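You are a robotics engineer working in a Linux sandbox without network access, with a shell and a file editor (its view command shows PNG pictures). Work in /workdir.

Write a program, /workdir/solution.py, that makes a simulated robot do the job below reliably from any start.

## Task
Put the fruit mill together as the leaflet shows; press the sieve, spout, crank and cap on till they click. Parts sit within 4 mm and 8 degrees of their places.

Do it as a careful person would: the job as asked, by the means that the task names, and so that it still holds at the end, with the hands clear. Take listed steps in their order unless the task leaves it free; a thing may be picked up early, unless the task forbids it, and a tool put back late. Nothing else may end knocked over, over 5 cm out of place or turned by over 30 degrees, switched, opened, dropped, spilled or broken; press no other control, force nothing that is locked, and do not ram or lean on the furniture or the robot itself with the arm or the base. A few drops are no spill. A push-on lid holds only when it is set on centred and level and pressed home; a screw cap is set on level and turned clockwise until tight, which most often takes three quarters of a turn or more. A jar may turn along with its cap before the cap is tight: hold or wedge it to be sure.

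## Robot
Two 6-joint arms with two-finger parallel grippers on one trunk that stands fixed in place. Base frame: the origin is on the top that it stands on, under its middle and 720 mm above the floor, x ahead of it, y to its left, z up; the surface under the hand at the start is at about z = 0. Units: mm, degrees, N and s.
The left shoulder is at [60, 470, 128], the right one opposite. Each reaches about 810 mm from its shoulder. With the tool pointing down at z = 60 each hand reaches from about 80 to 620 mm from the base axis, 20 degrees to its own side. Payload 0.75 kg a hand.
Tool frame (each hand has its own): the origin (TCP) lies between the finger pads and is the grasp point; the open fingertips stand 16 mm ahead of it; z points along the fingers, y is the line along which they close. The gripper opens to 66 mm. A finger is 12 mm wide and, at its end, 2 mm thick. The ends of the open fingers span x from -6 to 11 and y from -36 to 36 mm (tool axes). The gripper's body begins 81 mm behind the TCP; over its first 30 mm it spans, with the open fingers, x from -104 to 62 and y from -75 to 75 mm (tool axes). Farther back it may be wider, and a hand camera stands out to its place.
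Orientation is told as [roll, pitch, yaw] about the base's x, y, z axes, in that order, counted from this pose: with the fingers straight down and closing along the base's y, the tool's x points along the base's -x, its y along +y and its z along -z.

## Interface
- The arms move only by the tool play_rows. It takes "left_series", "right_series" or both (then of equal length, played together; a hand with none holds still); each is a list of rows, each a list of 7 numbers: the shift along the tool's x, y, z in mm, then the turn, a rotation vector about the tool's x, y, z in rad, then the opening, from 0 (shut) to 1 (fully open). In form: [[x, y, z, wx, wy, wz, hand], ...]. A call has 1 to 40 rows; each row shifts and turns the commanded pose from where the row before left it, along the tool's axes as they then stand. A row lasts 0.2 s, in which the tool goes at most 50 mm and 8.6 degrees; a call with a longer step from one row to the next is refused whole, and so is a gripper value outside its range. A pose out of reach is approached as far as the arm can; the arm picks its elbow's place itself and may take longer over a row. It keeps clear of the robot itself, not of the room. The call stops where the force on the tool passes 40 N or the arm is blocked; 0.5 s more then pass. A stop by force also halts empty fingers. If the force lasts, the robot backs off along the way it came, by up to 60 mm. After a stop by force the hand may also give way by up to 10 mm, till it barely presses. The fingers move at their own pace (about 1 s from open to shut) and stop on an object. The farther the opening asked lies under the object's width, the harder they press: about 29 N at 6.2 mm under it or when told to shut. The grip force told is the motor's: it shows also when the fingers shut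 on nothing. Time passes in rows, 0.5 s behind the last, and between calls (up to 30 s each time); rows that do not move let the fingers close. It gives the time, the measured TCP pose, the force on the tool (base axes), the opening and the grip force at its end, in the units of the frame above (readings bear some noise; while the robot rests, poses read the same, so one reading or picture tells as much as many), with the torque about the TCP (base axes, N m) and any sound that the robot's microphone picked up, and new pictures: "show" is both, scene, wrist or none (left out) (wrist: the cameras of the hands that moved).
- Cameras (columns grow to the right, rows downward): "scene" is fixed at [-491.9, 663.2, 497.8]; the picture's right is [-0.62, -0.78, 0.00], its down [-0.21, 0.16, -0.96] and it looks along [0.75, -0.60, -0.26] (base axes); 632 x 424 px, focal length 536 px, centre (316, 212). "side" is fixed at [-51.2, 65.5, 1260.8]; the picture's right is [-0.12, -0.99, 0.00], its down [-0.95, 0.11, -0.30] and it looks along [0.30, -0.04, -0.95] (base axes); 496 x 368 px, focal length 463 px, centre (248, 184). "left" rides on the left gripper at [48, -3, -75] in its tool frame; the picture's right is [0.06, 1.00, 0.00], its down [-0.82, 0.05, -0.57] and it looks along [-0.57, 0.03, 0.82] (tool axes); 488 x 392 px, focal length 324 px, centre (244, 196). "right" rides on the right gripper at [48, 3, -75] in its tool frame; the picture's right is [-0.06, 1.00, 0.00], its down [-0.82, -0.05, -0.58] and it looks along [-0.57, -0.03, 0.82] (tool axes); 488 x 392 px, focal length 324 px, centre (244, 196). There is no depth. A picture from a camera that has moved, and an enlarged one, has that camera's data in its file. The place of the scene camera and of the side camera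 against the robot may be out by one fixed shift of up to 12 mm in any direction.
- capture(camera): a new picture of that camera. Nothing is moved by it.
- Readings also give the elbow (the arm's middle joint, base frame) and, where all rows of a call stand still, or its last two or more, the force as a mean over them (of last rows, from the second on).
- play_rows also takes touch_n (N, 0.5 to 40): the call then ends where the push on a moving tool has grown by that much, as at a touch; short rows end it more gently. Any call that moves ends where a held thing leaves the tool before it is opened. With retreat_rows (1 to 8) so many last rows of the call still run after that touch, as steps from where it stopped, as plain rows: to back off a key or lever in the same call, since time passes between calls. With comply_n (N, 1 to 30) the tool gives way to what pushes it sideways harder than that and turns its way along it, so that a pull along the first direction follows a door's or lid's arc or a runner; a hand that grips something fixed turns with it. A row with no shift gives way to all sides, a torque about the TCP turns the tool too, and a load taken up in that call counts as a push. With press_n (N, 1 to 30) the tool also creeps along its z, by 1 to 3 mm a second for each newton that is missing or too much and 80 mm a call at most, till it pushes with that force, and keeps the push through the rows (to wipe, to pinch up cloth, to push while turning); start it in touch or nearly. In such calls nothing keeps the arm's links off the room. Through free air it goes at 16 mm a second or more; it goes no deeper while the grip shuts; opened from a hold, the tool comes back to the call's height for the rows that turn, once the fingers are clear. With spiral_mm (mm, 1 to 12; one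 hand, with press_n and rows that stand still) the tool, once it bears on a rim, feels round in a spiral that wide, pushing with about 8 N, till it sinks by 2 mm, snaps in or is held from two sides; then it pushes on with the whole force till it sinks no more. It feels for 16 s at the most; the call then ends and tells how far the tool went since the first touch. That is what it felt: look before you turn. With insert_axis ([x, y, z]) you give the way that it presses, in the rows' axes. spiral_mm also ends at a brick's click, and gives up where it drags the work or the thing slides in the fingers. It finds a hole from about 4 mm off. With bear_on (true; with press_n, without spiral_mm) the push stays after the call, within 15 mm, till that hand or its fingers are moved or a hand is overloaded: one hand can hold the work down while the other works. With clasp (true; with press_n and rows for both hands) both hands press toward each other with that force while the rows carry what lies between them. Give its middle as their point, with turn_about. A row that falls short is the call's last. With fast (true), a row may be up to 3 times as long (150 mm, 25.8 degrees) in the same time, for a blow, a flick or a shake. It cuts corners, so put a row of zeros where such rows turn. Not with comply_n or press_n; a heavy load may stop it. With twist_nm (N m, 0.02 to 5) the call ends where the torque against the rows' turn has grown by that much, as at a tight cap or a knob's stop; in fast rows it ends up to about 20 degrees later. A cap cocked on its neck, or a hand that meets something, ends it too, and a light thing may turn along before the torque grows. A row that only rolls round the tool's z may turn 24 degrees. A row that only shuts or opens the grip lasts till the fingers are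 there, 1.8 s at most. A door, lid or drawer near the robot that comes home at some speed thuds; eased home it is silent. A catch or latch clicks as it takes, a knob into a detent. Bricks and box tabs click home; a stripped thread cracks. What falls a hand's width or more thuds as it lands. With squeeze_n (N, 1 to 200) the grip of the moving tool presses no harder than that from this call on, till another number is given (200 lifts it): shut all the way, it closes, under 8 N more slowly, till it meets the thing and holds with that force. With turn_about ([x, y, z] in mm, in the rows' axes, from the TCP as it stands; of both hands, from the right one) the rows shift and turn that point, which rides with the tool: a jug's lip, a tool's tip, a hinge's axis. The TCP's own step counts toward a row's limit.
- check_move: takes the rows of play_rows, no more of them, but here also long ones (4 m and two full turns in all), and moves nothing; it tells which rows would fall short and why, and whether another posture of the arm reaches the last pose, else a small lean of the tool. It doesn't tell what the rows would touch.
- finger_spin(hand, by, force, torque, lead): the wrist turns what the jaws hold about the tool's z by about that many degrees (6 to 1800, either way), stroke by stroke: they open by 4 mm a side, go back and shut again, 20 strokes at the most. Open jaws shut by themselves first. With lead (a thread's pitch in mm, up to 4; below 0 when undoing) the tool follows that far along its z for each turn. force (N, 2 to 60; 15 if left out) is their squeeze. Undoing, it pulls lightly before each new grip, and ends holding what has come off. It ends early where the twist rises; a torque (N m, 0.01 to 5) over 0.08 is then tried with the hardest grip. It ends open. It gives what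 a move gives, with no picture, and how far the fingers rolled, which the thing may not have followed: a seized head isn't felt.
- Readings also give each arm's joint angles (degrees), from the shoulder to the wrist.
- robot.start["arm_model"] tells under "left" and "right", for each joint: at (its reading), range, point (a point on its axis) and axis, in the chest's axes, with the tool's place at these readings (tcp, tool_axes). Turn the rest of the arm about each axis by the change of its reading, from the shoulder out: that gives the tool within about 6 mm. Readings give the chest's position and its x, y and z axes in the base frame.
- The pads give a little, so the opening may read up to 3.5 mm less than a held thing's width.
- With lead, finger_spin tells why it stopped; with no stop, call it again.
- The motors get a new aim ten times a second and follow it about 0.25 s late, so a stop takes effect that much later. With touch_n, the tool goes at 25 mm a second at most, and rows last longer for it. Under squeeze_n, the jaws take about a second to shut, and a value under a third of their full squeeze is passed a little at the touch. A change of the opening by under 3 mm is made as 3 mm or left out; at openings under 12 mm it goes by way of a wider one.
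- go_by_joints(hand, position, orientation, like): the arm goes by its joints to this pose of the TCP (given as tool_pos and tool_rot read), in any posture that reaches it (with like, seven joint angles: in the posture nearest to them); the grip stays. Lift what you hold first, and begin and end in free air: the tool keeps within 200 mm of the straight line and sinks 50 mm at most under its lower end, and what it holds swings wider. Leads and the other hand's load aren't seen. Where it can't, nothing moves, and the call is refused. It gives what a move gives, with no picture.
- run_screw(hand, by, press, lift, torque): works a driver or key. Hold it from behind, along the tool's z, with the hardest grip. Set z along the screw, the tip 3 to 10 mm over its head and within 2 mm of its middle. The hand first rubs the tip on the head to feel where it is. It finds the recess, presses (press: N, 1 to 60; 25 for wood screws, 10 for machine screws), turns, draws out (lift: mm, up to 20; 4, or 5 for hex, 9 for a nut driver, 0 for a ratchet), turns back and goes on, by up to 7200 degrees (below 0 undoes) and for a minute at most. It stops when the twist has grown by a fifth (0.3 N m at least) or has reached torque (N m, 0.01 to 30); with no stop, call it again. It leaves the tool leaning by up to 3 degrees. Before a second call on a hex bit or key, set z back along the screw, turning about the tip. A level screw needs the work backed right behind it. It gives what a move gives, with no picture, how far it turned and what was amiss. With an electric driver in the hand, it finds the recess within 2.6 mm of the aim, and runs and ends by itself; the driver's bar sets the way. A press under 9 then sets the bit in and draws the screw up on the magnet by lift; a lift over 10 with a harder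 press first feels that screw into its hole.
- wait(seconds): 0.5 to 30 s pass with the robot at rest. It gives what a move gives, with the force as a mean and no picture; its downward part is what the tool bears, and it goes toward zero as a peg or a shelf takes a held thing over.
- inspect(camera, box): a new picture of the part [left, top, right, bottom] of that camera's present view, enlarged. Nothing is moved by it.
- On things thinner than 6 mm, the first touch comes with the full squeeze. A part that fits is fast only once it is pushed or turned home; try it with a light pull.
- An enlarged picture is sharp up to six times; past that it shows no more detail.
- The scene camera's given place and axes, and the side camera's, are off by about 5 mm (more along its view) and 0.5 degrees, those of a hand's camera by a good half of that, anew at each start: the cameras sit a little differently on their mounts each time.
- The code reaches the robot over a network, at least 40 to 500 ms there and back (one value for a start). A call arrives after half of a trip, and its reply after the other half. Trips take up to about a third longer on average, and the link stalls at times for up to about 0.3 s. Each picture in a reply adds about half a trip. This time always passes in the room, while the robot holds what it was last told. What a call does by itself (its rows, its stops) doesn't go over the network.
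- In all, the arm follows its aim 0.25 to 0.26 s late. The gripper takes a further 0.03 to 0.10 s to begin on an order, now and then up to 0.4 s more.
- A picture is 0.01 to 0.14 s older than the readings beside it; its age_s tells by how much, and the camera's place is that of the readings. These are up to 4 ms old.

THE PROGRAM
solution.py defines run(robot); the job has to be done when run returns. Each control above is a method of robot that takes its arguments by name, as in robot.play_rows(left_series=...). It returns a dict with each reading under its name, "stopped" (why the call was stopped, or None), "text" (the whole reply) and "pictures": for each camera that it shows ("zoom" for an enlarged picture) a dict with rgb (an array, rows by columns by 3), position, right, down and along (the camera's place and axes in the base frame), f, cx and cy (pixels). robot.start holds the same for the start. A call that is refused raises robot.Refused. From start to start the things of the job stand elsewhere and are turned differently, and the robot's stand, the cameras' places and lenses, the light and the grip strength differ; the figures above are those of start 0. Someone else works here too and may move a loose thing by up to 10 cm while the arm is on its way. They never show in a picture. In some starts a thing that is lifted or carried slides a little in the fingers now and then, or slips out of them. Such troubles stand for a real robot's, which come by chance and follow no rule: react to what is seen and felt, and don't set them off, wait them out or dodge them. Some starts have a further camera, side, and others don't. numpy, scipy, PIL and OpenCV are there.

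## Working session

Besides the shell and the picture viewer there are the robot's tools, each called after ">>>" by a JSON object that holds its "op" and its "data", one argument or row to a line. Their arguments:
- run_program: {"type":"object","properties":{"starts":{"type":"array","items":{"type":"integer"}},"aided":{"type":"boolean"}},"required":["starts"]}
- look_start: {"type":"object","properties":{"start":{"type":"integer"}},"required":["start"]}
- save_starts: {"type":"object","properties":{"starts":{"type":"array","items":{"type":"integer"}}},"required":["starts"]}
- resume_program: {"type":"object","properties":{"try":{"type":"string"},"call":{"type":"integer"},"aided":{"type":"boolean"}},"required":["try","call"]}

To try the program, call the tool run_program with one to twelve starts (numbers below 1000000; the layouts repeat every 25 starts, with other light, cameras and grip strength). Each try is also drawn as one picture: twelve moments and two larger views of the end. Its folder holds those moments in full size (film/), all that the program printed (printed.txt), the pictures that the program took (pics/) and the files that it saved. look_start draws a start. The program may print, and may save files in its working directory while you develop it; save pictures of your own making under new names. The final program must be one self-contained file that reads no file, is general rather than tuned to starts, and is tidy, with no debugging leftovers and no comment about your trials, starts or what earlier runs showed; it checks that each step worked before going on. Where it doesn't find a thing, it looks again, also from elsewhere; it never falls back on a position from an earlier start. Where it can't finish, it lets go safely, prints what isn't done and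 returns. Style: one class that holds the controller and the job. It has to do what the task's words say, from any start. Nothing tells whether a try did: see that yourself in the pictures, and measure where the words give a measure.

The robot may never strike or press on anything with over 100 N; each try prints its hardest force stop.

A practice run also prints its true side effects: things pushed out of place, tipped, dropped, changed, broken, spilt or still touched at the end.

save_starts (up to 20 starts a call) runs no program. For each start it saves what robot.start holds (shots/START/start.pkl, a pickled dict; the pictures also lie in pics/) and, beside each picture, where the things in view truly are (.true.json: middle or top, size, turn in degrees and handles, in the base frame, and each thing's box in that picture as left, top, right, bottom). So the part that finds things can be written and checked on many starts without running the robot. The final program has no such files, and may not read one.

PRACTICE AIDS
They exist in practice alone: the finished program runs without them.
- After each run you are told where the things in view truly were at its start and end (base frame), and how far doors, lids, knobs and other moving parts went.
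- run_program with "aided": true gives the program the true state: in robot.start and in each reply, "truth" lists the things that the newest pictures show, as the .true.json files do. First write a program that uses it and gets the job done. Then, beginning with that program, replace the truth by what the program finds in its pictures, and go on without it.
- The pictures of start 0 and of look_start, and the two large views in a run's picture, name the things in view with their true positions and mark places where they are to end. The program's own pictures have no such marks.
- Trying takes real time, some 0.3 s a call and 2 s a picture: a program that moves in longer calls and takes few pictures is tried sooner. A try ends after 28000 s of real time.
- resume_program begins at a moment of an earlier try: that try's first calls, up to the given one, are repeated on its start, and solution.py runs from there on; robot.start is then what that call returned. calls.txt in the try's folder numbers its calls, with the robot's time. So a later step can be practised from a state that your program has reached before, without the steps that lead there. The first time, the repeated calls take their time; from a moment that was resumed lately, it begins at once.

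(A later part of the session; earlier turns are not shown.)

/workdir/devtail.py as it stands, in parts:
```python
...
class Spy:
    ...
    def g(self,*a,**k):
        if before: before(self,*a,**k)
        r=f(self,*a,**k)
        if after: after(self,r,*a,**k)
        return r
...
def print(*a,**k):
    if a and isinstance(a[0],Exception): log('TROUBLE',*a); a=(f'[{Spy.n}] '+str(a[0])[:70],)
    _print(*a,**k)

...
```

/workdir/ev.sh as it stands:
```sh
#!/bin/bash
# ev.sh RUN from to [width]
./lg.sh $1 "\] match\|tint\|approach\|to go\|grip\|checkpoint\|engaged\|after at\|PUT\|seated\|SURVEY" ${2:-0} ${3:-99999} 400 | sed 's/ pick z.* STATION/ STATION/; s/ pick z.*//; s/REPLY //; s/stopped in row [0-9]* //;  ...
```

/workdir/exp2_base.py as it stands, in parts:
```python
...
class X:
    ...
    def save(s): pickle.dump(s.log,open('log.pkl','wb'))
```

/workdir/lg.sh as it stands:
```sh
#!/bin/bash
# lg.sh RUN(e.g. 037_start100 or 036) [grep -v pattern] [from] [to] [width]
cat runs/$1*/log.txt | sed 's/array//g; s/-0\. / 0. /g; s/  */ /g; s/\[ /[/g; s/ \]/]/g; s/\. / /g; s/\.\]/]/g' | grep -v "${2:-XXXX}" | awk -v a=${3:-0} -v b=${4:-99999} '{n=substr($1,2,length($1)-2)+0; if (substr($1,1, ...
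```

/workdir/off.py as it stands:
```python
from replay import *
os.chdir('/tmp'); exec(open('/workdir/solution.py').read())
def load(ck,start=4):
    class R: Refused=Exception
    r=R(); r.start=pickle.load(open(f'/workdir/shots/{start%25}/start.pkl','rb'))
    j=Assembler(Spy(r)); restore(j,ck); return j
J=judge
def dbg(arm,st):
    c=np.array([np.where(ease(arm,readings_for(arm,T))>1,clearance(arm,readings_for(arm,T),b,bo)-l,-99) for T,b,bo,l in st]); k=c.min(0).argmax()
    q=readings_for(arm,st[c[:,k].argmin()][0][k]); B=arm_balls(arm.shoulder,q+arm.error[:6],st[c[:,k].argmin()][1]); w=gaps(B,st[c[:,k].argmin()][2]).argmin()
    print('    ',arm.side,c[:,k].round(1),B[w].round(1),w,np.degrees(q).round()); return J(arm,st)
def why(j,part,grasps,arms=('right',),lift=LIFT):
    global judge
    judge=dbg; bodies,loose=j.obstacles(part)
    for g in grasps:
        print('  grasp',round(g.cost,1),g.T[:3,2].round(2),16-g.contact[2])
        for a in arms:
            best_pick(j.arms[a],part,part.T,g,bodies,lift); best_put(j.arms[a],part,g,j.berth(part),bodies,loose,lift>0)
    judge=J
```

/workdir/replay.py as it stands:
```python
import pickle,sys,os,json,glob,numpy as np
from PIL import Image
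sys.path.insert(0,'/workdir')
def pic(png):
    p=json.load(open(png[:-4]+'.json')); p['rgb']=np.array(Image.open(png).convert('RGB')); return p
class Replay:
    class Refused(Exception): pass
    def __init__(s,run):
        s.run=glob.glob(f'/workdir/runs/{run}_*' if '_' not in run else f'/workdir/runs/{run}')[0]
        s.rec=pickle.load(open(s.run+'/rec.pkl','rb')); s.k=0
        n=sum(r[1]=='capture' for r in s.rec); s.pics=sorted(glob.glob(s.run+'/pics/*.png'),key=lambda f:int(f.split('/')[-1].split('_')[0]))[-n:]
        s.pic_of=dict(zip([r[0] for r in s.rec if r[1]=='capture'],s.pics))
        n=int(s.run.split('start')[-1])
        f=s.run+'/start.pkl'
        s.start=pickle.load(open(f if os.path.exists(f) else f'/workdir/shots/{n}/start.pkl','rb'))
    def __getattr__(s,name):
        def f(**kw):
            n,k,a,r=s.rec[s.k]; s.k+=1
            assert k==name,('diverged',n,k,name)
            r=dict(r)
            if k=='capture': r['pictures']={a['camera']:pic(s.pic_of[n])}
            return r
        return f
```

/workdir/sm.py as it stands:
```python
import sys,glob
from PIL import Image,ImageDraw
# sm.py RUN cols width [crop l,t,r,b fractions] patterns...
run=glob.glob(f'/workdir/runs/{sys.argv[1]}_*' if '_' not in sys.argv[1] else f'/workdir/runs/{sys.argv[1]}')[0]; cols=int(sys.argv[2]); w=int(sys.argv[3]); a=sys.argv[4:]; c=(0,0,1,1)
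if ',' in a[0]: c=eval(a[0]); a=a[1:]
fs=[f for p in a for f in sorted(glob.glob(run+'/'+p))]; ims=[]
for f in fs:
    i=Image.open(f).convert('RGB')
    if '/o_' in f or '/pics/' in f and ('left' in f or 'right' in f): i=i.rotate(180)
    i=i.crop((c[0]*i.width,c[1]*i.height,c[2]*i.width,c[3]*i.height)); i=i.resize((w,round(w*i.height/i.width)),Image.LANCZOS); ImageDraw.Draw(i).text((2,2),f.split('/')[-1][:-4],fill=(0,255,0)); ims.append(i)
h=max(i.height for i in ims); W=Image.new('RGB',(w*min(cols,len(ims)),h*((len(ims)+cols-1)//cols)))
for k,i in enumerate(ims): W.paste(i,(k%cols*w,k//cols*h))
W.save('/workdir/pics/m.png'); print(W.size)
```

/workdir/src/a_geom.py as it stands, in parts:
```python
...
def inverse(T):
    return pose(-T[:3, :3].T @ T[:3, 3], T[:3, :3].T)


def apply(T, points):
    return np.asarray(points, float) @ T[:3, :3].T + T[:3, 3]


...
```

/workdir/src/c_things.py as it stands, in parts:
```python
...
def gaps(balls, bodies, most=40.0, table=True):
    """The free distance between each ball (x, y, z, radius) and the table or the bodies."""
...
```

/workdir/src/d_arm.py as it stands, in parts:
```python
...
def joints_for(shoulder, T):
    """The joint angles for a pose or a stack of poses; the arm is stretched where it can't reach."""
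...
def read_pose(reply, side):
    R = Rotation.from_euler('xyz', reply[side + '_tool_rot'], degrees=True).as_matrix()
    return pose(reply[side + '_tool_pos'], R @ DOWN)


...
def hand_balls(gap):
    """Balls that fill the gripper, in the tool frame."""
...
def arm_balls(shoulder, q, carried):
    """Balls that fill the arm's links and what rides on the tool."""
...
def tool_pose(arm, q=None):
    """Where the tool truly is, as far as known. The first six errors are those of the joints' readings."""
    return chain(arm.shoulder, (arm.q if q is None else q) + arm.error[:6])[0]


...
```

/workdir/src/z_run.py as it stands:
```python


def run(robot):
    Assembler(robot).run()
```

>>> {"op": "run_program", "data": {
  "starts": [100,103,105,106]
}}

```text
start 100: the program ran to its end; ended at 996 s after 452 calls; force stops 0; side effects: none; picture: runs/039_start100/film.png
truly, at the start (base frame, mm): pulp bowl middle [463.0, -277.0, 24.0], turned 107.0 degrees; peel cup middle [222.0, -488.0, 26.0], turned -63.0 degrees; auger middle [173.0, -11.0, 40.0], turned -88.0 degrees; mill seal middle [332.0, 85.0, 40.0], turned -5.0 degrees; brass collar middle [324.0, 29.0, 40.0], turned -117.0 degrees; hopper middle [584.0, -547.0, 37.0], turned -8.0 degrees; pusher middle [186.0, -245.0, 49.0], turned 77.0 degrees; cone sieve middle [246.0, 49.0, 40.0], turned 96.0 degrees; peel spout middle [259.0, -51.0, 40.0], turned 96.0 degrees; crank middle [386.0, -38.0, 41.0], turned 8.0 degrees; crank cap middle [402.0, 49.0, 40.0], turned 101.0 degrees; hopper holder middle [425.0, -505.0, 11.0], turned -90.0 degrees; leaflet middle [634.0, 502.0, 133.0], turned -90.0 degrees; press handle middle [415.0, 312.0, 17.0], turned -90.0 degrees; drain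 disc middle [330.0, 322.0, 13.0], turned -90.0 degrees; washer middle [245.0, 332.0, 19.0], turned -90.0 degrees
truly, at the end (base frame, mm): pulp bowl middle [355.0, -266.0, 32.0], turned 177.0 degrees; peel cup middle [357.0, -342.0, 34.0], turned 66.0 degrees; auger middle [355.0, -206.0, 104.0], turned -180.0 degrees; mill seal middle [355.0, -217.0, 104.0], turned -76.0 degrees; brass collar middle [355.0, -144.0, 104.0], turned -180.0 degrees; hopper middle [356.0, -186.0, 168.0], turned 139.0 degrees; pusher middle [356.0, -186.0, 186.0], turned 5.0 degrees; cone sieve middle [355.0, -264.0, 105.0], turned 4.0 degrees; peel spout middle [355.0, -314.0, 105.0], turned 9.0 degrees; crank middle [353.0, -106.0, 72.0], turned -2.0 degrees; crank cap middle [355.0, -113.0, 104.0], turned -1.0 degrees; washer middle [245.0, 332.0, 19.0], turned -90.0 degrees; drain disc middle [330.0, 322.0, 13.0], turned -90.0 degrees; hopper holder middle [425.0, -505.0, 11.0], turned -90.0 degrees; spindle middle [335.0, 207.0, 65.0], turned -90.0 degrees; press basket middle [295.0, 687.0, 38.0], turned -90.0 degrees
The mill is put together.
calls 452 real 487

start 103: the program ran to its end; ended at 646 s after 253 calls; force stops 0; side effects: none; picture: runs/039_start103/film.png
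truly, at the start (base frame, mm): pulp bowl middle [134.0, -261.0, 24.0], turned -14.0 degrees; peel cup middle [249.0, -198.0, 26.0], turned 95.0 degrees; auger middle [217.0, 22.0, 40.0], turned -94.0 degrees; mill seal middle [385.0, 101.0, 40.0], turned -11.0 degrees; brass collar middle [371.0, 46.0, 40.0], turned -122.0 degrees; hopper middle [414.0, -481.0, 45.0], turned -53.0 degrees; pusher middle [457.0, -374.0, 49.0], turned 165.0 degrees; cone sieve middle [295.0, 74.0, 40.0], turned 90.0 degrees; peel spout middle [298.0, -27.0, 40.0], turned 90.0 degrees; crank middle [426.0, -27.0, 41.0], turned 2.0 degrees; crank cap middle [451.0, 58.0, 40.0], turned 95.0 degrees; spindle middle [335.0, 207.0, 65.0], turned -90.0 degrees; drying rack middle [344.0, 25.0, 17.0], turned -88.0 degrees; wing nut middle [250.0, 204.0, 19.0], turned -90.0 degrees; wing nut middle [415.0, 204.0, 19.0], turned -90.0 degrees; washer middle [245.0, 267.0, 19.0], turned -90.0 degrees
truly, at the end (base frame, mm): pulp bowl middle [356.0, -264.0, 32.0], turned 173.0 degrees; peel cup middle [355.0, -341.0, 34.0], turned -76.0 degrees; auger middle [355.0, -205.0, 104.0], turned -86.0 degrees; mill seal middle [354.0, -235.0, 96.0], turned 2.0 degrees; brass collar middle [371.0, 46.0, 40.0], turned 89.0 degrees; hopper middle [414.0, -481.0, 45.0], turned -53.0 degrees; pusher middle [457.0, -374.0, 49.0], turned 165.0 degrees; cone sieve middle [295.0, 74.0, 40.0], turned 92.0 degrees; peel spout middle [298.0, -27.0, 40.0], turned 92.0 degrees; crank middle [426.0, -27.0, 41.0], turned 2.0 degrees; crank cap middle [451.0, 57.0, 40.0], turned -88.0 degrees; washer middle [245.0, 332.0, 19.0], turned -90.0 degrees; hopper holder middle [416.0, -501.0, 11.0], turned -114.0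 degrees; drain disc middle [330.0, 322.0, 13.0], turned -90.0 degrees; spindle middle [335.0, 207.0, 65.0], turned -90.0 degrees; press handle middle [415.0, 312.0, 17.0], turned -90.0 degrees
[202] the right arm was stopped: stopped in row 7 (right hand): the held thi
[206] the seal is not in the fingers
[226] the right arm was stopped: stopped in row 9 (right hand): the held thi
[230] the seal is not in the fingers
[249] the right arm was stopped: stopped in row 9 (right hand): the held thi
Not done: seal, sieve, spout, collar, crank, cap, hopper, pusher
calls 253 real 306

start 105: the program ran to its end; ended at 989 s after 446 calls; force stops 0; side effects: none; picture: runs/039_start105/film.png
truly, at the start (base frame, mm): pulp bowl middle [233.0, -454.0, 24.0], turned 82.0 degrees; peel cup middle [217.0, -299.0, 26.0], turned -94.0 degrees; auger middle [211.0, -65.0, 40.0], turned -81.0 degrees; mill seal middle [357.0, 49.0, 40.0], turned 2.0 degrees; brass collar middle [357.0, -8.0, 40.0], turned -110.0 degrees; hopper middle [440.0, -417.0, 37.0], turned 164.0 degrees; pusher middle [117.0, -349.0, 49.0], turned 148.0 degrees; cone sieve middle [276.0, 4.0, 40.0], turned 103.0 degrees; peel spout middle [301.0, -94.0, 40.0], turned 103.0 degrees; crank middle [426.0, -66.0, 41.0], turned 14.0 degrees; crank cap middle [432.0, 22.0, 40.0], turned 108.0 degrees; hopper holder middle [425.0, -555.0, 11.0], turned -90.0 degrees; leaflet middle [634.0, 452.0, 133.0], turned -90.0 degrees; press basket middle [295.0, 637.0, 38.0], turned -90.0 degrees; juice pan middle [441.0, 652.0, 12.0], turned -90.0 degrees; press handle middle [415.0, 262.0, 17.0], turned -90.0 degrees
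truly, at the end (base frame, mm): pulp bowl middle [357.0, -316.0, 32.0], turned -140.0 degrees; peel cup middle [357.0, -393.0, 34.0], turned 6.0 degrees; auger middle [355.0, -256.0, 104.0], turned -180.0 degrees; mill seal middle [355.0, -267.0, 104.0], turned 82.0 degrees; brass collar middle [355.0, -194.0, 104.0], turned -180.0 degrees; hopper middle [356.0, -236.0, 168.0], turned 117.0 degrees; pusher middle [357.0, -235.0, 186.0], turned 38.0 degrees; cone sieve middle [355.0, -314.0, 105.0], turned 179.0 degrees; peel spout middle [355.0, -364.0, 105.0], turned 34.0 degrees; crank middle [354.0, -156.0, 72.0], turned -5.0 degrees; crank cap middle [355.0, -163.0, 104.0], turned -1.0 degrees; press basket middle [295.0, 637.0, 38.0], turned -90.0 degrees; hopper holder middle [425.0, -555.0, 11.0], turned -90.0 degrees; washer middle [245.0, 282.0, 19.0], turned -90.0 degrees; drain disc middle [330.0, 272.0, 13.0], turned -90.0 degrees; press handle middle [415.0, 262.0, 17.0], turned -90.0 degrees
[376] the hopper is not where it was seen
The mill is put together.
calls 446 real 487

start 106: the program ran to its end; ended at 605 s after 224 calls; force stops 0; side effects: none; picture: runs/039_start106/film.png
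truly, at the start (base frame, mm): pulp bowl middle [406.0, -321.0, 24.0], turned 169.0 degrees; peel cup middle [59.0, -235.0, 26.0], turned -69.0 degrees; auger middle [168.0, 68.0, 40.0], turned -90.0 degrees; mill seal middle [330.0, 159.0, 40.0], turned -7.0 degrees; brass collar middle [320.0, 103.0, 40.0], turned -119.0 degrees; hopper middle [167.0, -273.0, 37.0], turned 12.0 degrees; pusher middle [219.0, -395.0, 49.0], turned -164.0 degrees; cone sieve middle [243.0, 126.0, 40.0], turned 94.0 degrees; peel spout middle [252.0, 26.0, 40.0], turned 94.0 degrees; crank middle [380.0, 34.0, 41.0], turned 6.0 degrees; crank cap middle [399.0, 120.0, 40.0], turned 99.0 degrees; leaflet middle [583.0, 552.0, 133.0], turned -90.0 degrees; press handle middle [365.0, 362.0, 17.0], turned -90.0 degrees; cross beam middle [440.0, 322.0, 31.0], turned -90.0 degrees; drain disc middle [280.0, 372.0, 13.0], turned -90.0 degrees; spindle middle [285.0, 257.0, 65.0], turned -90.0 degrees
truly, at the end (base frame, mm): pulp bowl middle [305.0, -217.0, 32.0], turned 103.0 degrees; peel cup middle [306.0, -292.0, 34.0], turned -11.0 degrees; auger middle [305.0, -156.0, 104.0], turned -180.0 degrees; mill seal middle [306.0, -182.0, 97.0], turned 178.0 degrees; brass collar middle [321.0, 103.0, 40.0], turned -63.0 degrees; hopper middle [208.0, -217.0, 31.0], turned 8.0 degrees; pusher middle [219.0, -395.0, 49.0], turned -164.0 degrees; cone sieve middle [243.0, 126.0, 40.0], turned 96.0 degrees; peel spout middle [253.0, 26.0, 40.0], turned 96.0 degrees; crank middle [380.0, 34.0, 41.0], turned 6.0 degrees; crank cap middle [399.0, 120.0, 40.0], turned -84.0 degrees; spindle middle [285.0, 257.0, 65.0], turned -90.0 degrees; drain disc middle [280.0, 372.0, 13.0], turned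 -90.0 degrees; press handle middle [365.0, 362.0, 17.0], turned -90.0 degrees; hopper holder middle [375.0, -455.0, 11.0], turned -90.0 degrees; washer middle [195.0, 382.0, 19.0], turned -90.0 degrees
[177] the seal is not where it was seen
[194] the right arm was stopped: stopped in row 9 (right hand): the held thi
[198] the seal is not in the fingers
[217] the right arm was stopped: stopped in row 9 (right hand): the held thi
[221] the seal is not in the fingers
Not done: seal, sieve, spout, collar, crank, cap, hopper, pusher
calls 224 real 304
```

```bash
cd /workdir; ./lg.sh 039_start103 "checkpoint\|approach\|tint\|match \(mill\|loaded\)" 135 202 120 | sed 's/ pick z.*//' | head -44; ./ev.sh 039_start106 40 180 130;  ./lg.sh 039_start106 "checkpoint\|approach\|match \(mill\|loaded\)" 166 177 120
```

```text
[135] grip 66.0 -> 65.7 0.0
[137] match seal 0.47 208 [0 -0.1 0.2] [0.1 0 0]
[141] match seal 0.46 207 [0 0 0.1] [0.3 0 -0.1]
[148] grip 0 -> 27.0 3.7
[151] PUT seal final
[153] to go 101.9
[156] match seal 0.11 182 [-0.4 -0.6 -1.7] [-1.1 -0.1 0.5]
[156] to go 25.8
[162] match seal 0.16 155 [-0.4 1.8 -1] [-2.4 -0.1 0.5]
[162] to go 11.9
[162] engaged 17.1 at [11.9 0 0] rot [0 -2.9 1] aim [-5.6 1.7 -3.4] F [8 -9 0] gap 53.9
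[163] seated at [5.5 0.5 -2.6] rot [0.3 2 -0.5] aim [-5.7 -1.7 -6.5] F [6 0 8] gap 53.9
[164] grip 62.6 -> 62.9 0.1
[166] grip 66.0 -> 66.0 0.0
[167] match seal 0.19 82 [-0.3 8.9 1.4] [-0.8 0.2 0.1]
[167] SITS seal False [-5.5 2.6 1.2] False
[167] seal: right cost 9.1 g2.5 w55.6 d4.0
[168] grip 66.0 -> 66.0 0.0
[170] match seal 0.31 46 [-0.8 1 0.1] [1.6 0 0.2]
[173] match seal 0.26 41 [-0.4 1.2 0.2] [-0.7 0 -0.7]
[177] grip 0 -> 54.2 3.4
[178] match seal 0.0 0 [0 0 -0] [0 0 0]
[179] match seal 0.0 0 [0 0 -0] [0 0 0]
[179] to go -9.1
[180] seated at [-4.8 -0.2 -2.5] rot [-0.3 0.2 0.4] aim [3.6 -0.1 6.5] F [-12 10 -0] gap 54.2
[181] grip 62.6 -> 62.3 0.1
[183] grip 66.0 -> 66.0 0.0
[184] match seal 0.25 56 [-0.1 1.3 0.8] [-0.7 0.1 -1.4]
[184] SITS seal False [-6.2 1.7 1.1] False
[184] seal: right cost 9.1 g2.5 w55.6 d4.0
[185] grip 66.0 -> 66.0 0.0
[187] match seal 0.2 111 [-0.6 -0.2 0.4] [1.9 0 0.7]
[191] match seal 0.22 94 [0 1.1 1.2] [-1.2 0.2 1.3]
[200] grip 0 -> 54.2 3.2
[201] match seal 0.17 44 [-0.5 -1.6 0.2] [-0.4 0 -0.4]
[202] REPLY stopped in row 7 (right hand): the held thing left the tool; the commanded pose is now the measured one stop
[202] TROUBLE the right arm was stopped: stopped in row 7 (right hand): the held thing left the tool; the commanded pose
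[40] bowl: right cost 1.3 g0.0 w3.2 d9.0
[73] SITS bowl True [0.6 1.3 0.3] False
[73] cup: right cost 12.9 g13.0 w49.8 d8.0 STATION [170 -140 0] z[0 0 1]
[93] cup: right cost 4.4 g0.0 w49.8 d8.0
[117] SITS cup True [2.2 1.5 0.5] False
[117] auger: right cost 6.2 g0.0 w29 d8.0
[153] SITS auger True [0.1 0.9 1.3] False
[153] seal: right cost 9.3 g1.2 w55.6 d4.0
[177] TROUBLE the seal is not where it was seen
[177] FIND AGAIN seal [309.8 -168.09 102.65]
[166] to go 99.7
[169] match seal 0.08 176 [0.1 -0.1 -0.1] [-3.1 0 0]
[169] to go 25.9
[172] match seal 0.14 159 [0.1 0.4 1.8] [1.8 0 0]
[172] to go 12.5
[172] engaged 17.1 at [12.5 0 0] rot [0.1 -0.2 0.5] aim [-0.7 0.3 0.9] F [11 -9 0] gap 54.0
[173] seated at [2.6 -0.4 -2.5] rot [0.2 -0.5 1] aim [-3.2 3.7 1] F [18 -12 5] gap 54.0
[174] grip 62.6 -> 63.3 1.4
[176] grip 66.0 -> 66.0 0.0
[177] match seal 0.24 102 [0.3 8.4 1.8] [-0.9 -0.1 -0.3]
[177] tint seal 0.05
[177] TROUBLE the seal is not where it was seen
[177] FIND AGAIN seal [309.8 -168.09 102.65]
```

```bash
cd /workdir; python3 sm.py 039_start103 3 450 0.15,0.2,0.85,0.9 "o_0156_seal*" "o_0162_seal*" "o_0167_seal*" "../039_start106/o_0169_seal*" "../039_start106/o_0172_seal*" "../039_start106/o_0177_seal*"
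```

```text
(1350, 722)
```

View /workdir/pics/m.png

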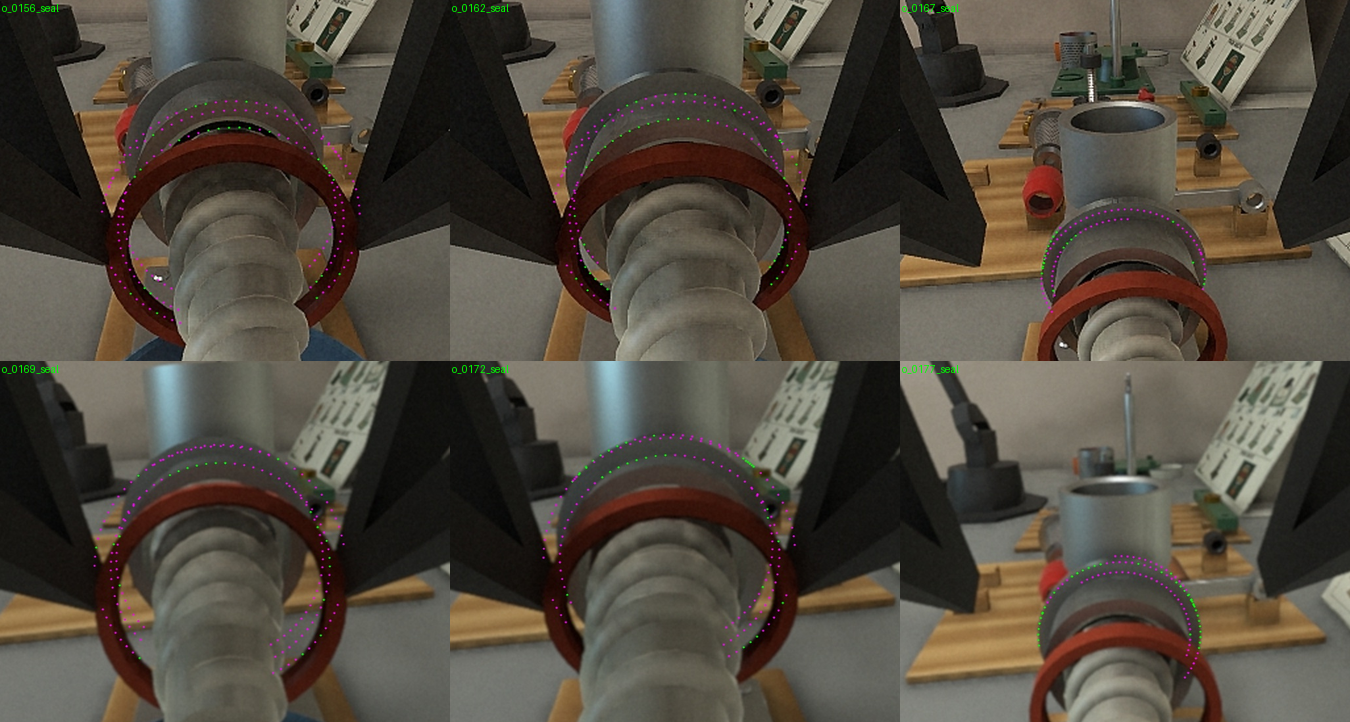

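```bash
cd /workdir; ./lg.sh 039_start106 "" 0 40 300 | grep SURVEY; ./lg.sh 039_start106 "match\|tint" 73 95 170; ./lg.sh 039_start105 "match\|tint" 0 40 300 | grep SURVEY;  ./lg.sh 039_start105 "" 372 376 150; ls runs/039_start106/film; python3 sm.py 039_start106 3 440 0,0.2,0.8,1 "film/0[1-6]*"
```

```text
[40] SURVEY mill [308 -126 0] [-0.01 -1 0] mill [307 -203 76] leaflet [547 -135 136] rack [280 90 16] holder [375 -442 12] bowl [402 -308 24] cup [52 -230 24] hopper [161 -266 36] pusher [216 -386 49]
[73] SITS bowl True [0.6 1.3 0.3] False
[73] checkpoint bowl
[73] cup: right cost 12.9 g13.0 w49.8 d8.0 pick z[-0.6 0.1 -0.8] x[0.8 -0.1 -0.6] put z[-0.3 0.6 -0.8] x[0.4 -0.7 -0.6] STATION [170 -140 0] z[0 0 1]
[74] grip 66.0 -> 65.7 0.0
[77] approach 0.5/0.3
[81] approach 1.3/0.3 1.0/0.4 0.3/0.7
[82] grip 0 -> 49.2 33.4
[85] PUT cup [170 -140 0]
[88] approach 0.9/0.4
[90] grip 56.8 -> 57.3 0.2
[92] grip 66.0 -> 66.0 0.0
[93] cup: right cost 4.4 g0.0 w49.8 d8.0 pick z[0 0 -1] x[-0.9 0.3 0] put z[0 0 -1] x[0 -1 0]
[94] grip 66.0 -> 66.0 0.1
[372] grip 66.0 -> 66.0 0.0
[373] match mill 0.47 589 [0.6 0.8 0] [-0.1 0 -0.2]
[373] match cap 0.46 64 [1.5 1.1 0.5] [-0.2 2.7 -0.5]
[373] tint cap 0.71
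[373] SITS cap True [1 1.3 0.3] True
[373] checkpoint cap
[373] hopper: right cost 0.8 g0.0 w3.6 d7.5 pick z[0 0 -1] x[-1 0.2 0] put z[0 0 -1] x[0.3 0.9 0]
[374] grip 21.6 -> 21.4 0.1
[376] match hopper 0.09 258 [-17.5 -1.6 -0.6] [0.3 -0.1 0]
[376] TROUBLE the hopper is not where it was seen
[376] checkpoint trouble376
00_0s.png
01_28s.png
02_54s.png
03_107s.png
04_139s.png
05_178s.png
06_212s.png
07_271s.png
08_339s.png
09_429s.png
10_506s.png
11_605s.png
(1320, 550)
```

View /workdir/pics/m.png

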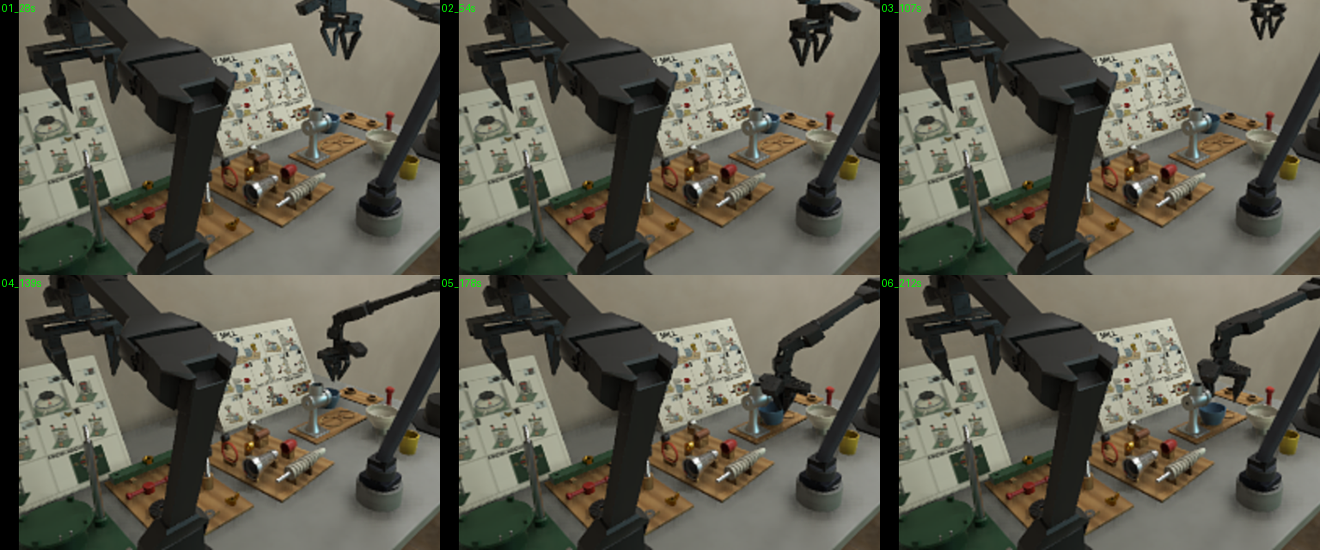

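```bash
cd /workdir; cat > t34.py <<'E'
exec(open('/workdir/off.py').read())
j=load('/workdir/runs/039_start106/ck_bowl.pkl',106); a=j.arms['right']; h=j.things['hopper']
for n,k,o,x in pickle.load(open('/workdir/runs/039_start106/rec.pkl','rb')):
    if 74<=n<=100 and k=='play_rows':
        q=joints_for(a.shoulder,read_pose(x,'right')); B=arm_balls(a.shoulder,q+a.error[:6],hand_balls(x['right_finger_gap'])); g=gaps(B,[(h.shell,h.T)],99,False); w=g.argmin()
        print(n,x['right_tool_pos'],np.degrees(q).round(),g.min().round(),(apply(inverse(tool_pose(a,q)),B[w,:3])).round(),B[w,3])
E
python3 t34.py | awk 'NR%2==1'; sed -n '75,95p' runs/039_start106/calls.txt | awk '{printf "%s:%s ",$1,$2}'; python3 sm.py 039_start106 4 340 0.45,0.25,0.8,0.7 "film/0[7-9]*" "film/10*"; cp pics/m.png pics/m1.png; python3 sm.py 039_start106 4 340 "o_0076_cup*" "o_0085_cup*" "o_0093_cup*" "o_0096_cup*"; python3 -c "
from PIL import Image
a,b=Image.open('pics/m1.png'),Image.open('pics/m.png'); W=Image.new('RGB',(1360,a.height+b.height)); W.paste(a,(0,0)); W.paste(b,(0,a.height)); W.save('pics/m.png')"
```

```text
74 [269.4, -210.8, 107.7] [ 58.   3. 111. -12.  72. -42.] 40.0 [ 7. 34. 15.] 0.9463636363636354
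77 [77.9, -241.0, 59.9] [  58.   -2.  137.   35.   69. -135.] 8.0 [ 13.  48. -35.] 9.8125
80 [63.4, -239.3, 41.2] [  61.   -0.  139.   38.   64. -136.] 6.0 [ 14.  50. -60.] 10.0
82 [62.5, -239.7, 41.8] [  61.   -0.  140.   38.   64. -137.] 4.0 [ 14.  41. -60.] 10.0
86 [164.4, -144.6, 94.8] [  53.   -4.  131.   48.   50. -102.] 45.0 [ 13.  40. -35.] 9.8125
89 [160.4, -144.6, 41.0] [  53.    4.  135.   59.   44. -117.] 6.0 [ 14.  41. -60.] 10.0
91 [180.9, -174.6, 82.4] [  46.   -4.  134.   49.   53. -111.] 20.0 [  8.  37. -11.] 5.739772727272728
94 [182.0, -173.8, 84.2] [  45.   -4.  134.   50.   53. -111.] 20.0 [  8.  42. -11.] 5.739772727272728
97 [170.4, -136.8, 71.3] [ 74.   6. 114.  -4.  60.  93.] 33.0 [ -8. -44. -18.] 7.020454545454546
100 [169.6, -136.3, 46.6] [ 73.   8. 116.  -3.  55.  92.] 30.0 [-14. -39. -35.] 9.8125
75:218.4 76:218.9 77:222.7 78:223.1 79:226.9 80:229.8 81:232.8 82:235.3 83:235.7 84:239.4 85:239.8 86:243.6 87:244.0 88:248.8 89:251.3 90:253.7 91:257.0 92:259.4 93:259.8 94:262.5 95:271.2 (1360, 273)
(1360, 273)
```

View /workdir/pics/m.png

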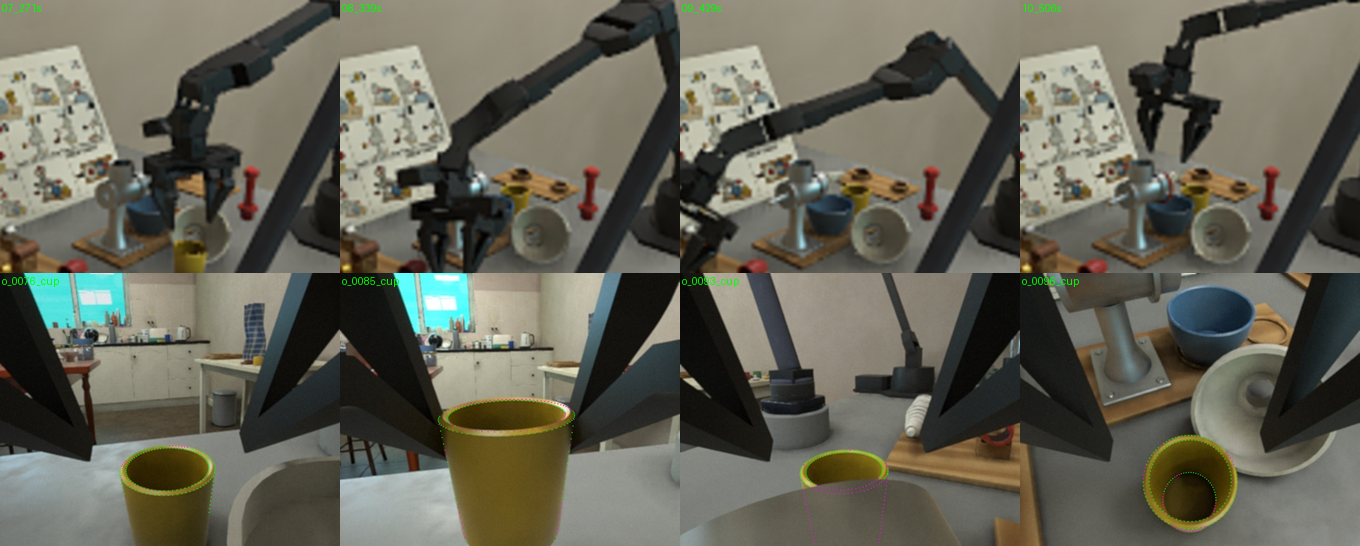

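```bash
cd /workdir; ls; wc -l src/*; cat build.py; cat x14.py; cat devtail.py
```

```text
all_cal.pkl
all_cal2.pkl
all_cal3.pkl
build.py
calib.py
dev.py
devtail.py
e1.py
e2.py
ed.py
ev.sh
exp2_base.py
exp_base.py
finger.pkl
geo_all.py
geo_loose.py
geo_mill.py
geo_rack.py
kin.py
layouts.pkl
lg.sh
mill_cal.pkl
mkexp.py
mont.py
off.py
pics
plot_sweeps.py
rack_cal.pkl
rack_cams.pkl
replay.py
runs
shots
sm.py
solution.py
src
src_v1
src_v2
start0
t1.py
t10.py
t11.py
t12.py
t13.py
t14.py
t15.py
t16.out
t16.py
t17.py
t18.py
t19.py
t2.py
t20.py
t21.py
t22.py
t23.py
t24.py
t25.py
t26.py
t27.py
t28.py
t3.py
t30.py
t31.py
t32.py
t33.py
t34.py
t4.py
t5.py
t6.py
t7.py
t8.py
t9.py
tab.py
tri.py
x1.py
x10.py
x11.py
x12.py
x13.py
x14.py
x2.py
x3.py
x4.py
x5.py
x6.py
x7.py
x8.py
x9.py
   242 src/a_geom.py
   213 src/b_vision.py
   163 src/b_vision2.py
   205 src/c_things.py
   199 src/d_arm.py
   228 src/e_plans.py
   280 src/f_job.py
   501 src/g_job.py
     4 src/z_run.py
  2035 total
import sys,glob
src=''.join(open(f).read() for f in sorted(glob.glob('/workdir/src/[a-y]_*.py')))
if len(sys.argv)>1: src+=open('/workdir/devtail.py').read()+open(sys.argv[1]).read()
else: src+=open('/workdir/src/z_run.py').read()
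compile(src,'solution.py','exec')
open('/workdir/solution.py','w').write(src)
def _draw_on(j,r):
    global DRAW
    DRAW=True
    log('SURVEY mill',j.mill.T[:3,3].round(),j.mill.T[:3,0].round(2),' '.join(f'{t.name} {None if t.T is None else apply(t.T,t.middle).round().astype(int)}' for t in j.things.values() if t.cradle is None))
wrap('survey',None,_draw_on)
def main(job):
    job.run()
SETBACKS=5

import pickle,traceback,os
np.set_printoptions(precision=2,suppress=True,linewidth=200)
LOG=open('log.txt','w')
def log(*a): print(f'[{Spy.n}]',*a,file=LOG,flush=True)
class Spy:
    n=0; rec=[]; truth={}
    def __init__(s,r): s._r=r; s.start=r.start if 'scene' in r.start.get('pictures',{}) and 'arm_model' in r.start and 'left' in r.start['pictures'] else pickle.load(open('/workdir/shots/4/start.pkl','rb')); s.Refused=r.Refused; s.see(r.start)
    def see(s,r):
        for t in r.get('truth') or []: Spy.truth[t['name']]=t
    def __getattr__(s,k):
        def f(**kw):
            r=getattr(s._r,k)(**kw); Spy.n+=1; s.see(r)
            Spy.rec.append((Spy.n,k,{a:b for a,b in kw.items() if 'series' not in a},{a:b for a,b in r.items() if a not in('pictures','truth')}))
            extra=[l for l in r['text'].split('\n') if not l.startswith(('time:','left_','right_','chest')) and 'joints allow' not in l and 'stops so far' not in l]
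            if k not in('capture','check_move') and (r['stopped'] or extra): log('REPLY',r['stopped'],' | '.join(extra)[:400])
            return r
        return f
def checkpoint(job,tag):
    pickle.dump((Spy.n,{k:v for k,v in vars(job).items() if k!='robot' and not callable(v)}),open(f'ck_{tag}.pkl','wb')); log('checkpoint',tag)
def restore(job,path):
    Spy.n,d=pickle.load(open(path,'rb'))
    fresh={p.name:vars(p) for p in job.parts}
    mill=vars(job.mill); vars(job).update(d); job.mill.solids=job.mill.shell=mill['solids']
    for p in job.parts: vars(p).update({k:v for k,v in fresh[p.name].items() if k not in('T','done','clicked','last','presses','relaid') or k not in vars(p)})
    for t in (job.mill,job.rack): t.middle=t.middle
    job.sounds=[]; job.survey=lambda: None
    for a in job.arms.values():
        if a.load is not None: a.load=job.things[a.load.name]
        vars(a).setdefault('shunned',[]); vars(a).setdefault('adrift',False)
def draw(view,edges,tag,scale=2):
    im=np.ascontiguousarray(cv2.resize(view.rgb,None,fx=scale,fy=scale,interpolation=cv2.INTER_CUBIC))
    for e in edges:
        if len(e.P):
            for (u,v),s in zip((project(view,e.P)[0]+0.5)*scale-0.5,backing(view,e)):
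                cv2.circle(im,(int(round(u*8)),int(round(v*8))),8,(0,255,0) if s>0.25 else (255,0,255),-1,cv2.LINE_AA,3)
    cv2.imwrite(f'o_{Spy.n:04d}_{tag}.jpg',im[...,::-1])
_match=match
def match(views,thing,T,prior,others=(),*a,**k):
    f=_match(views,thing,T,prior,others,*a,**k)
    if not hasattr(thing,'name'): thing.name='loaded'
    if DRAW and views:
        d=nudge_between(T,f.T,f.pivot)
        log('  match',thing.name,round(f.score,2),f.points,d[:3].round(1),np.degrees(d[3:]).round(1))
        draw(views[0],[visible_edges(views[0],[(thing.solids,f.T)],others)],thing.name)
    return f
DRAW=False
def run(robot):
    pickle.dump(robot.start,open('start.pkl','wb')); spy=Spy(robot); job=Assembler(spy); t0=time.time()
    try: main(job)
    except Exception: tb=traceback.format_exc(); log(tb); print(tb[-120:])
    pickle.dump(Spy.rec,open('rec.pkl','wb')); print('calls',Spy.n,'real',round(time.time()-t0))
_approach=Assembler.approach; _arrive=Assembler.arrive; MISS=[]
def arrive(self,arm,path,gain=1.0):
    _arrive(self,arm,path,gain); MISS.append(self.offset(arm,path[-1]))
def approach(self,arm,T,way,*a,**k):
    MISS.clear(); r=_approach(self,arm,T,way,*a,**k)
    log('  approach',' '.join(f'{norm(m-way*(m@way)):.1f}/{m@way:.1f}' for m in MISS)); return r
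Assembler.approach=approach; Assembler.arrive=arrive
_grip=Assembler.set_grip
def set_grip(self,arm,gap,**o):
    _grip(self,arm,gap,**o); log('  grip',round(gap,1),'->',arm.gap,self.reply[arm.side+'_gripper_force'])
Assembler.set_grip=set_grip
def describe(job,part,p):
    if p is None: return f'{part.name}: no plan'
    part=p.part; G=p.put if p.pick is None else part.T@p.pick
    return f'{part.name}: {p.arm.side} cost {p.cost:.1f} g{p.grasp.cost:.1f} w{p.grasp.width} d{16-p.grasp.contact[2]:.1f} pick z{G[:3,2].round(1)} x{G[:3,0].round(1)} put z{p.put[:3,2].round(1)} x{p.put[:3,0].round(1)}'+('' if p.berth.final else f' STATION {p.berth.T[:3,3].round()} z{p.berth.T[:3,2].round(1)}')
def where(job,arm,S,tag=''):
    """error of the held part's lead in the mill frame"""
    R=job.mill.T[:3,:3]; T=tool_pose(arm); p=arm.load
    e=(apply(T@arm.grip,p.lead)-apply(S@arm.grip,p.lead))@R; a=np.degrees(rotvec(T[:3,:3]@S[:3,:3].T))@R
    c=chain(arm.shoulder,joints_for(arm.shoulder,arm.aim)+arm.error[:6])[0]
    log(tag,'at',e.round(1),'rot',a.round(1),'aim',((c[:3,3]-T[:3,3])@R).round(1),'F',(arm.force@R).round(0),'gap',arm.gap)

def snap(job,arm,tag):
    v=job.look(arm); cv2.imwrite(f's_{Spy.n:04d}_{tag}.jpg',v.rgb[::-1,::-1,::-1]); return v

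def wrap(name,before=None,after=None):
    f=getattr(Assembler,name)
    def g(self,*a,**k):
        if before: before(self,*a,**k)
        r=f(self,*a,**k)
        if after: after(self,r,*a,**k)
        return r
    setattr(Assembler,name,g)
EVENTS=[]
wrap('take',lambda j,p: log(describe(j,p.part,p)))
wrap('engage',None,lambda j,S,p,S0,gate: where(j,p.arm,S,f'engaged {gate}'))
wrap('aim',None,lambda j,S,p,reach: log('  to go',round(j.to_go(p,S),1)))
def _pre(j,*a): j.n0=len(Spy.rec)
wrap('press',_pre,lambda j,r,arm,S,way,F: (log('press',' '.join('%.0f%s'%(-np.dot(x[3][arm.side+'_ft_force'],way),'!'*('snap' in x[3]['text'])+'POP'*('pop' in x[3]['text'])) for x in Spy.rec[j.n0-1:]),'side',Spy.rec[-2][3][arm.side+'_ft_force']@j.mill.T[:3,1:3],'drag',round(drag(arm,S,way))),where(j,arm,S,'after')))
wrap('insert',None,lambda j,r,p,S: where(j,p.arm,S,'seated'))
wrap('sits',None,lambda j,r,part: j.misfit(part)[1]<20 and log('SITS',part.name,r,np.round(j.misfit(part),1),part.clicked))
wrap('find_again',lambda j,p: log('FIND AGAIN',p.name,p.last),lambda j,r,p: log('FOUND',p.name,apply(p.T,p.middle).round(),p.T[:3,2].round(2)))
wrap('advance',None,lambda j,r,part: part.done and checkpoint(j,part.name))
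wrap('survey',None,lambda j,r: checkpoint(j,'survey'))
wrap('recover',lambda j: checkpoint(j,f'trouble{Spy.n}'))
wrap('restate',lambda j,a: log('RESTATE',np.degrees(a.lag).round(1),a.adrift),lambda j,r,a: log('  restated',np.degrees(joints_for(a.shoulder,a.aim)-a.q).round(1)))
wrap('put',lambda j,p: log('PUT',p.part.name,'final' if p.berth.final else p.berth.T[:3,3].round()))
_print=print
def print(*a,**k):
    if a and isinstance(a[0],Exception): log('TROUBLE',*a); a=(f'[{Spy.n}] '+str(a[0])[:70],)
    _print(*a,**k)

_tinted=tinted
def tinted(view,thing,T,others):
    r=_tinted(view,thing,T,others); log('  tint',thing.name,round(float(r),2)); return r
```

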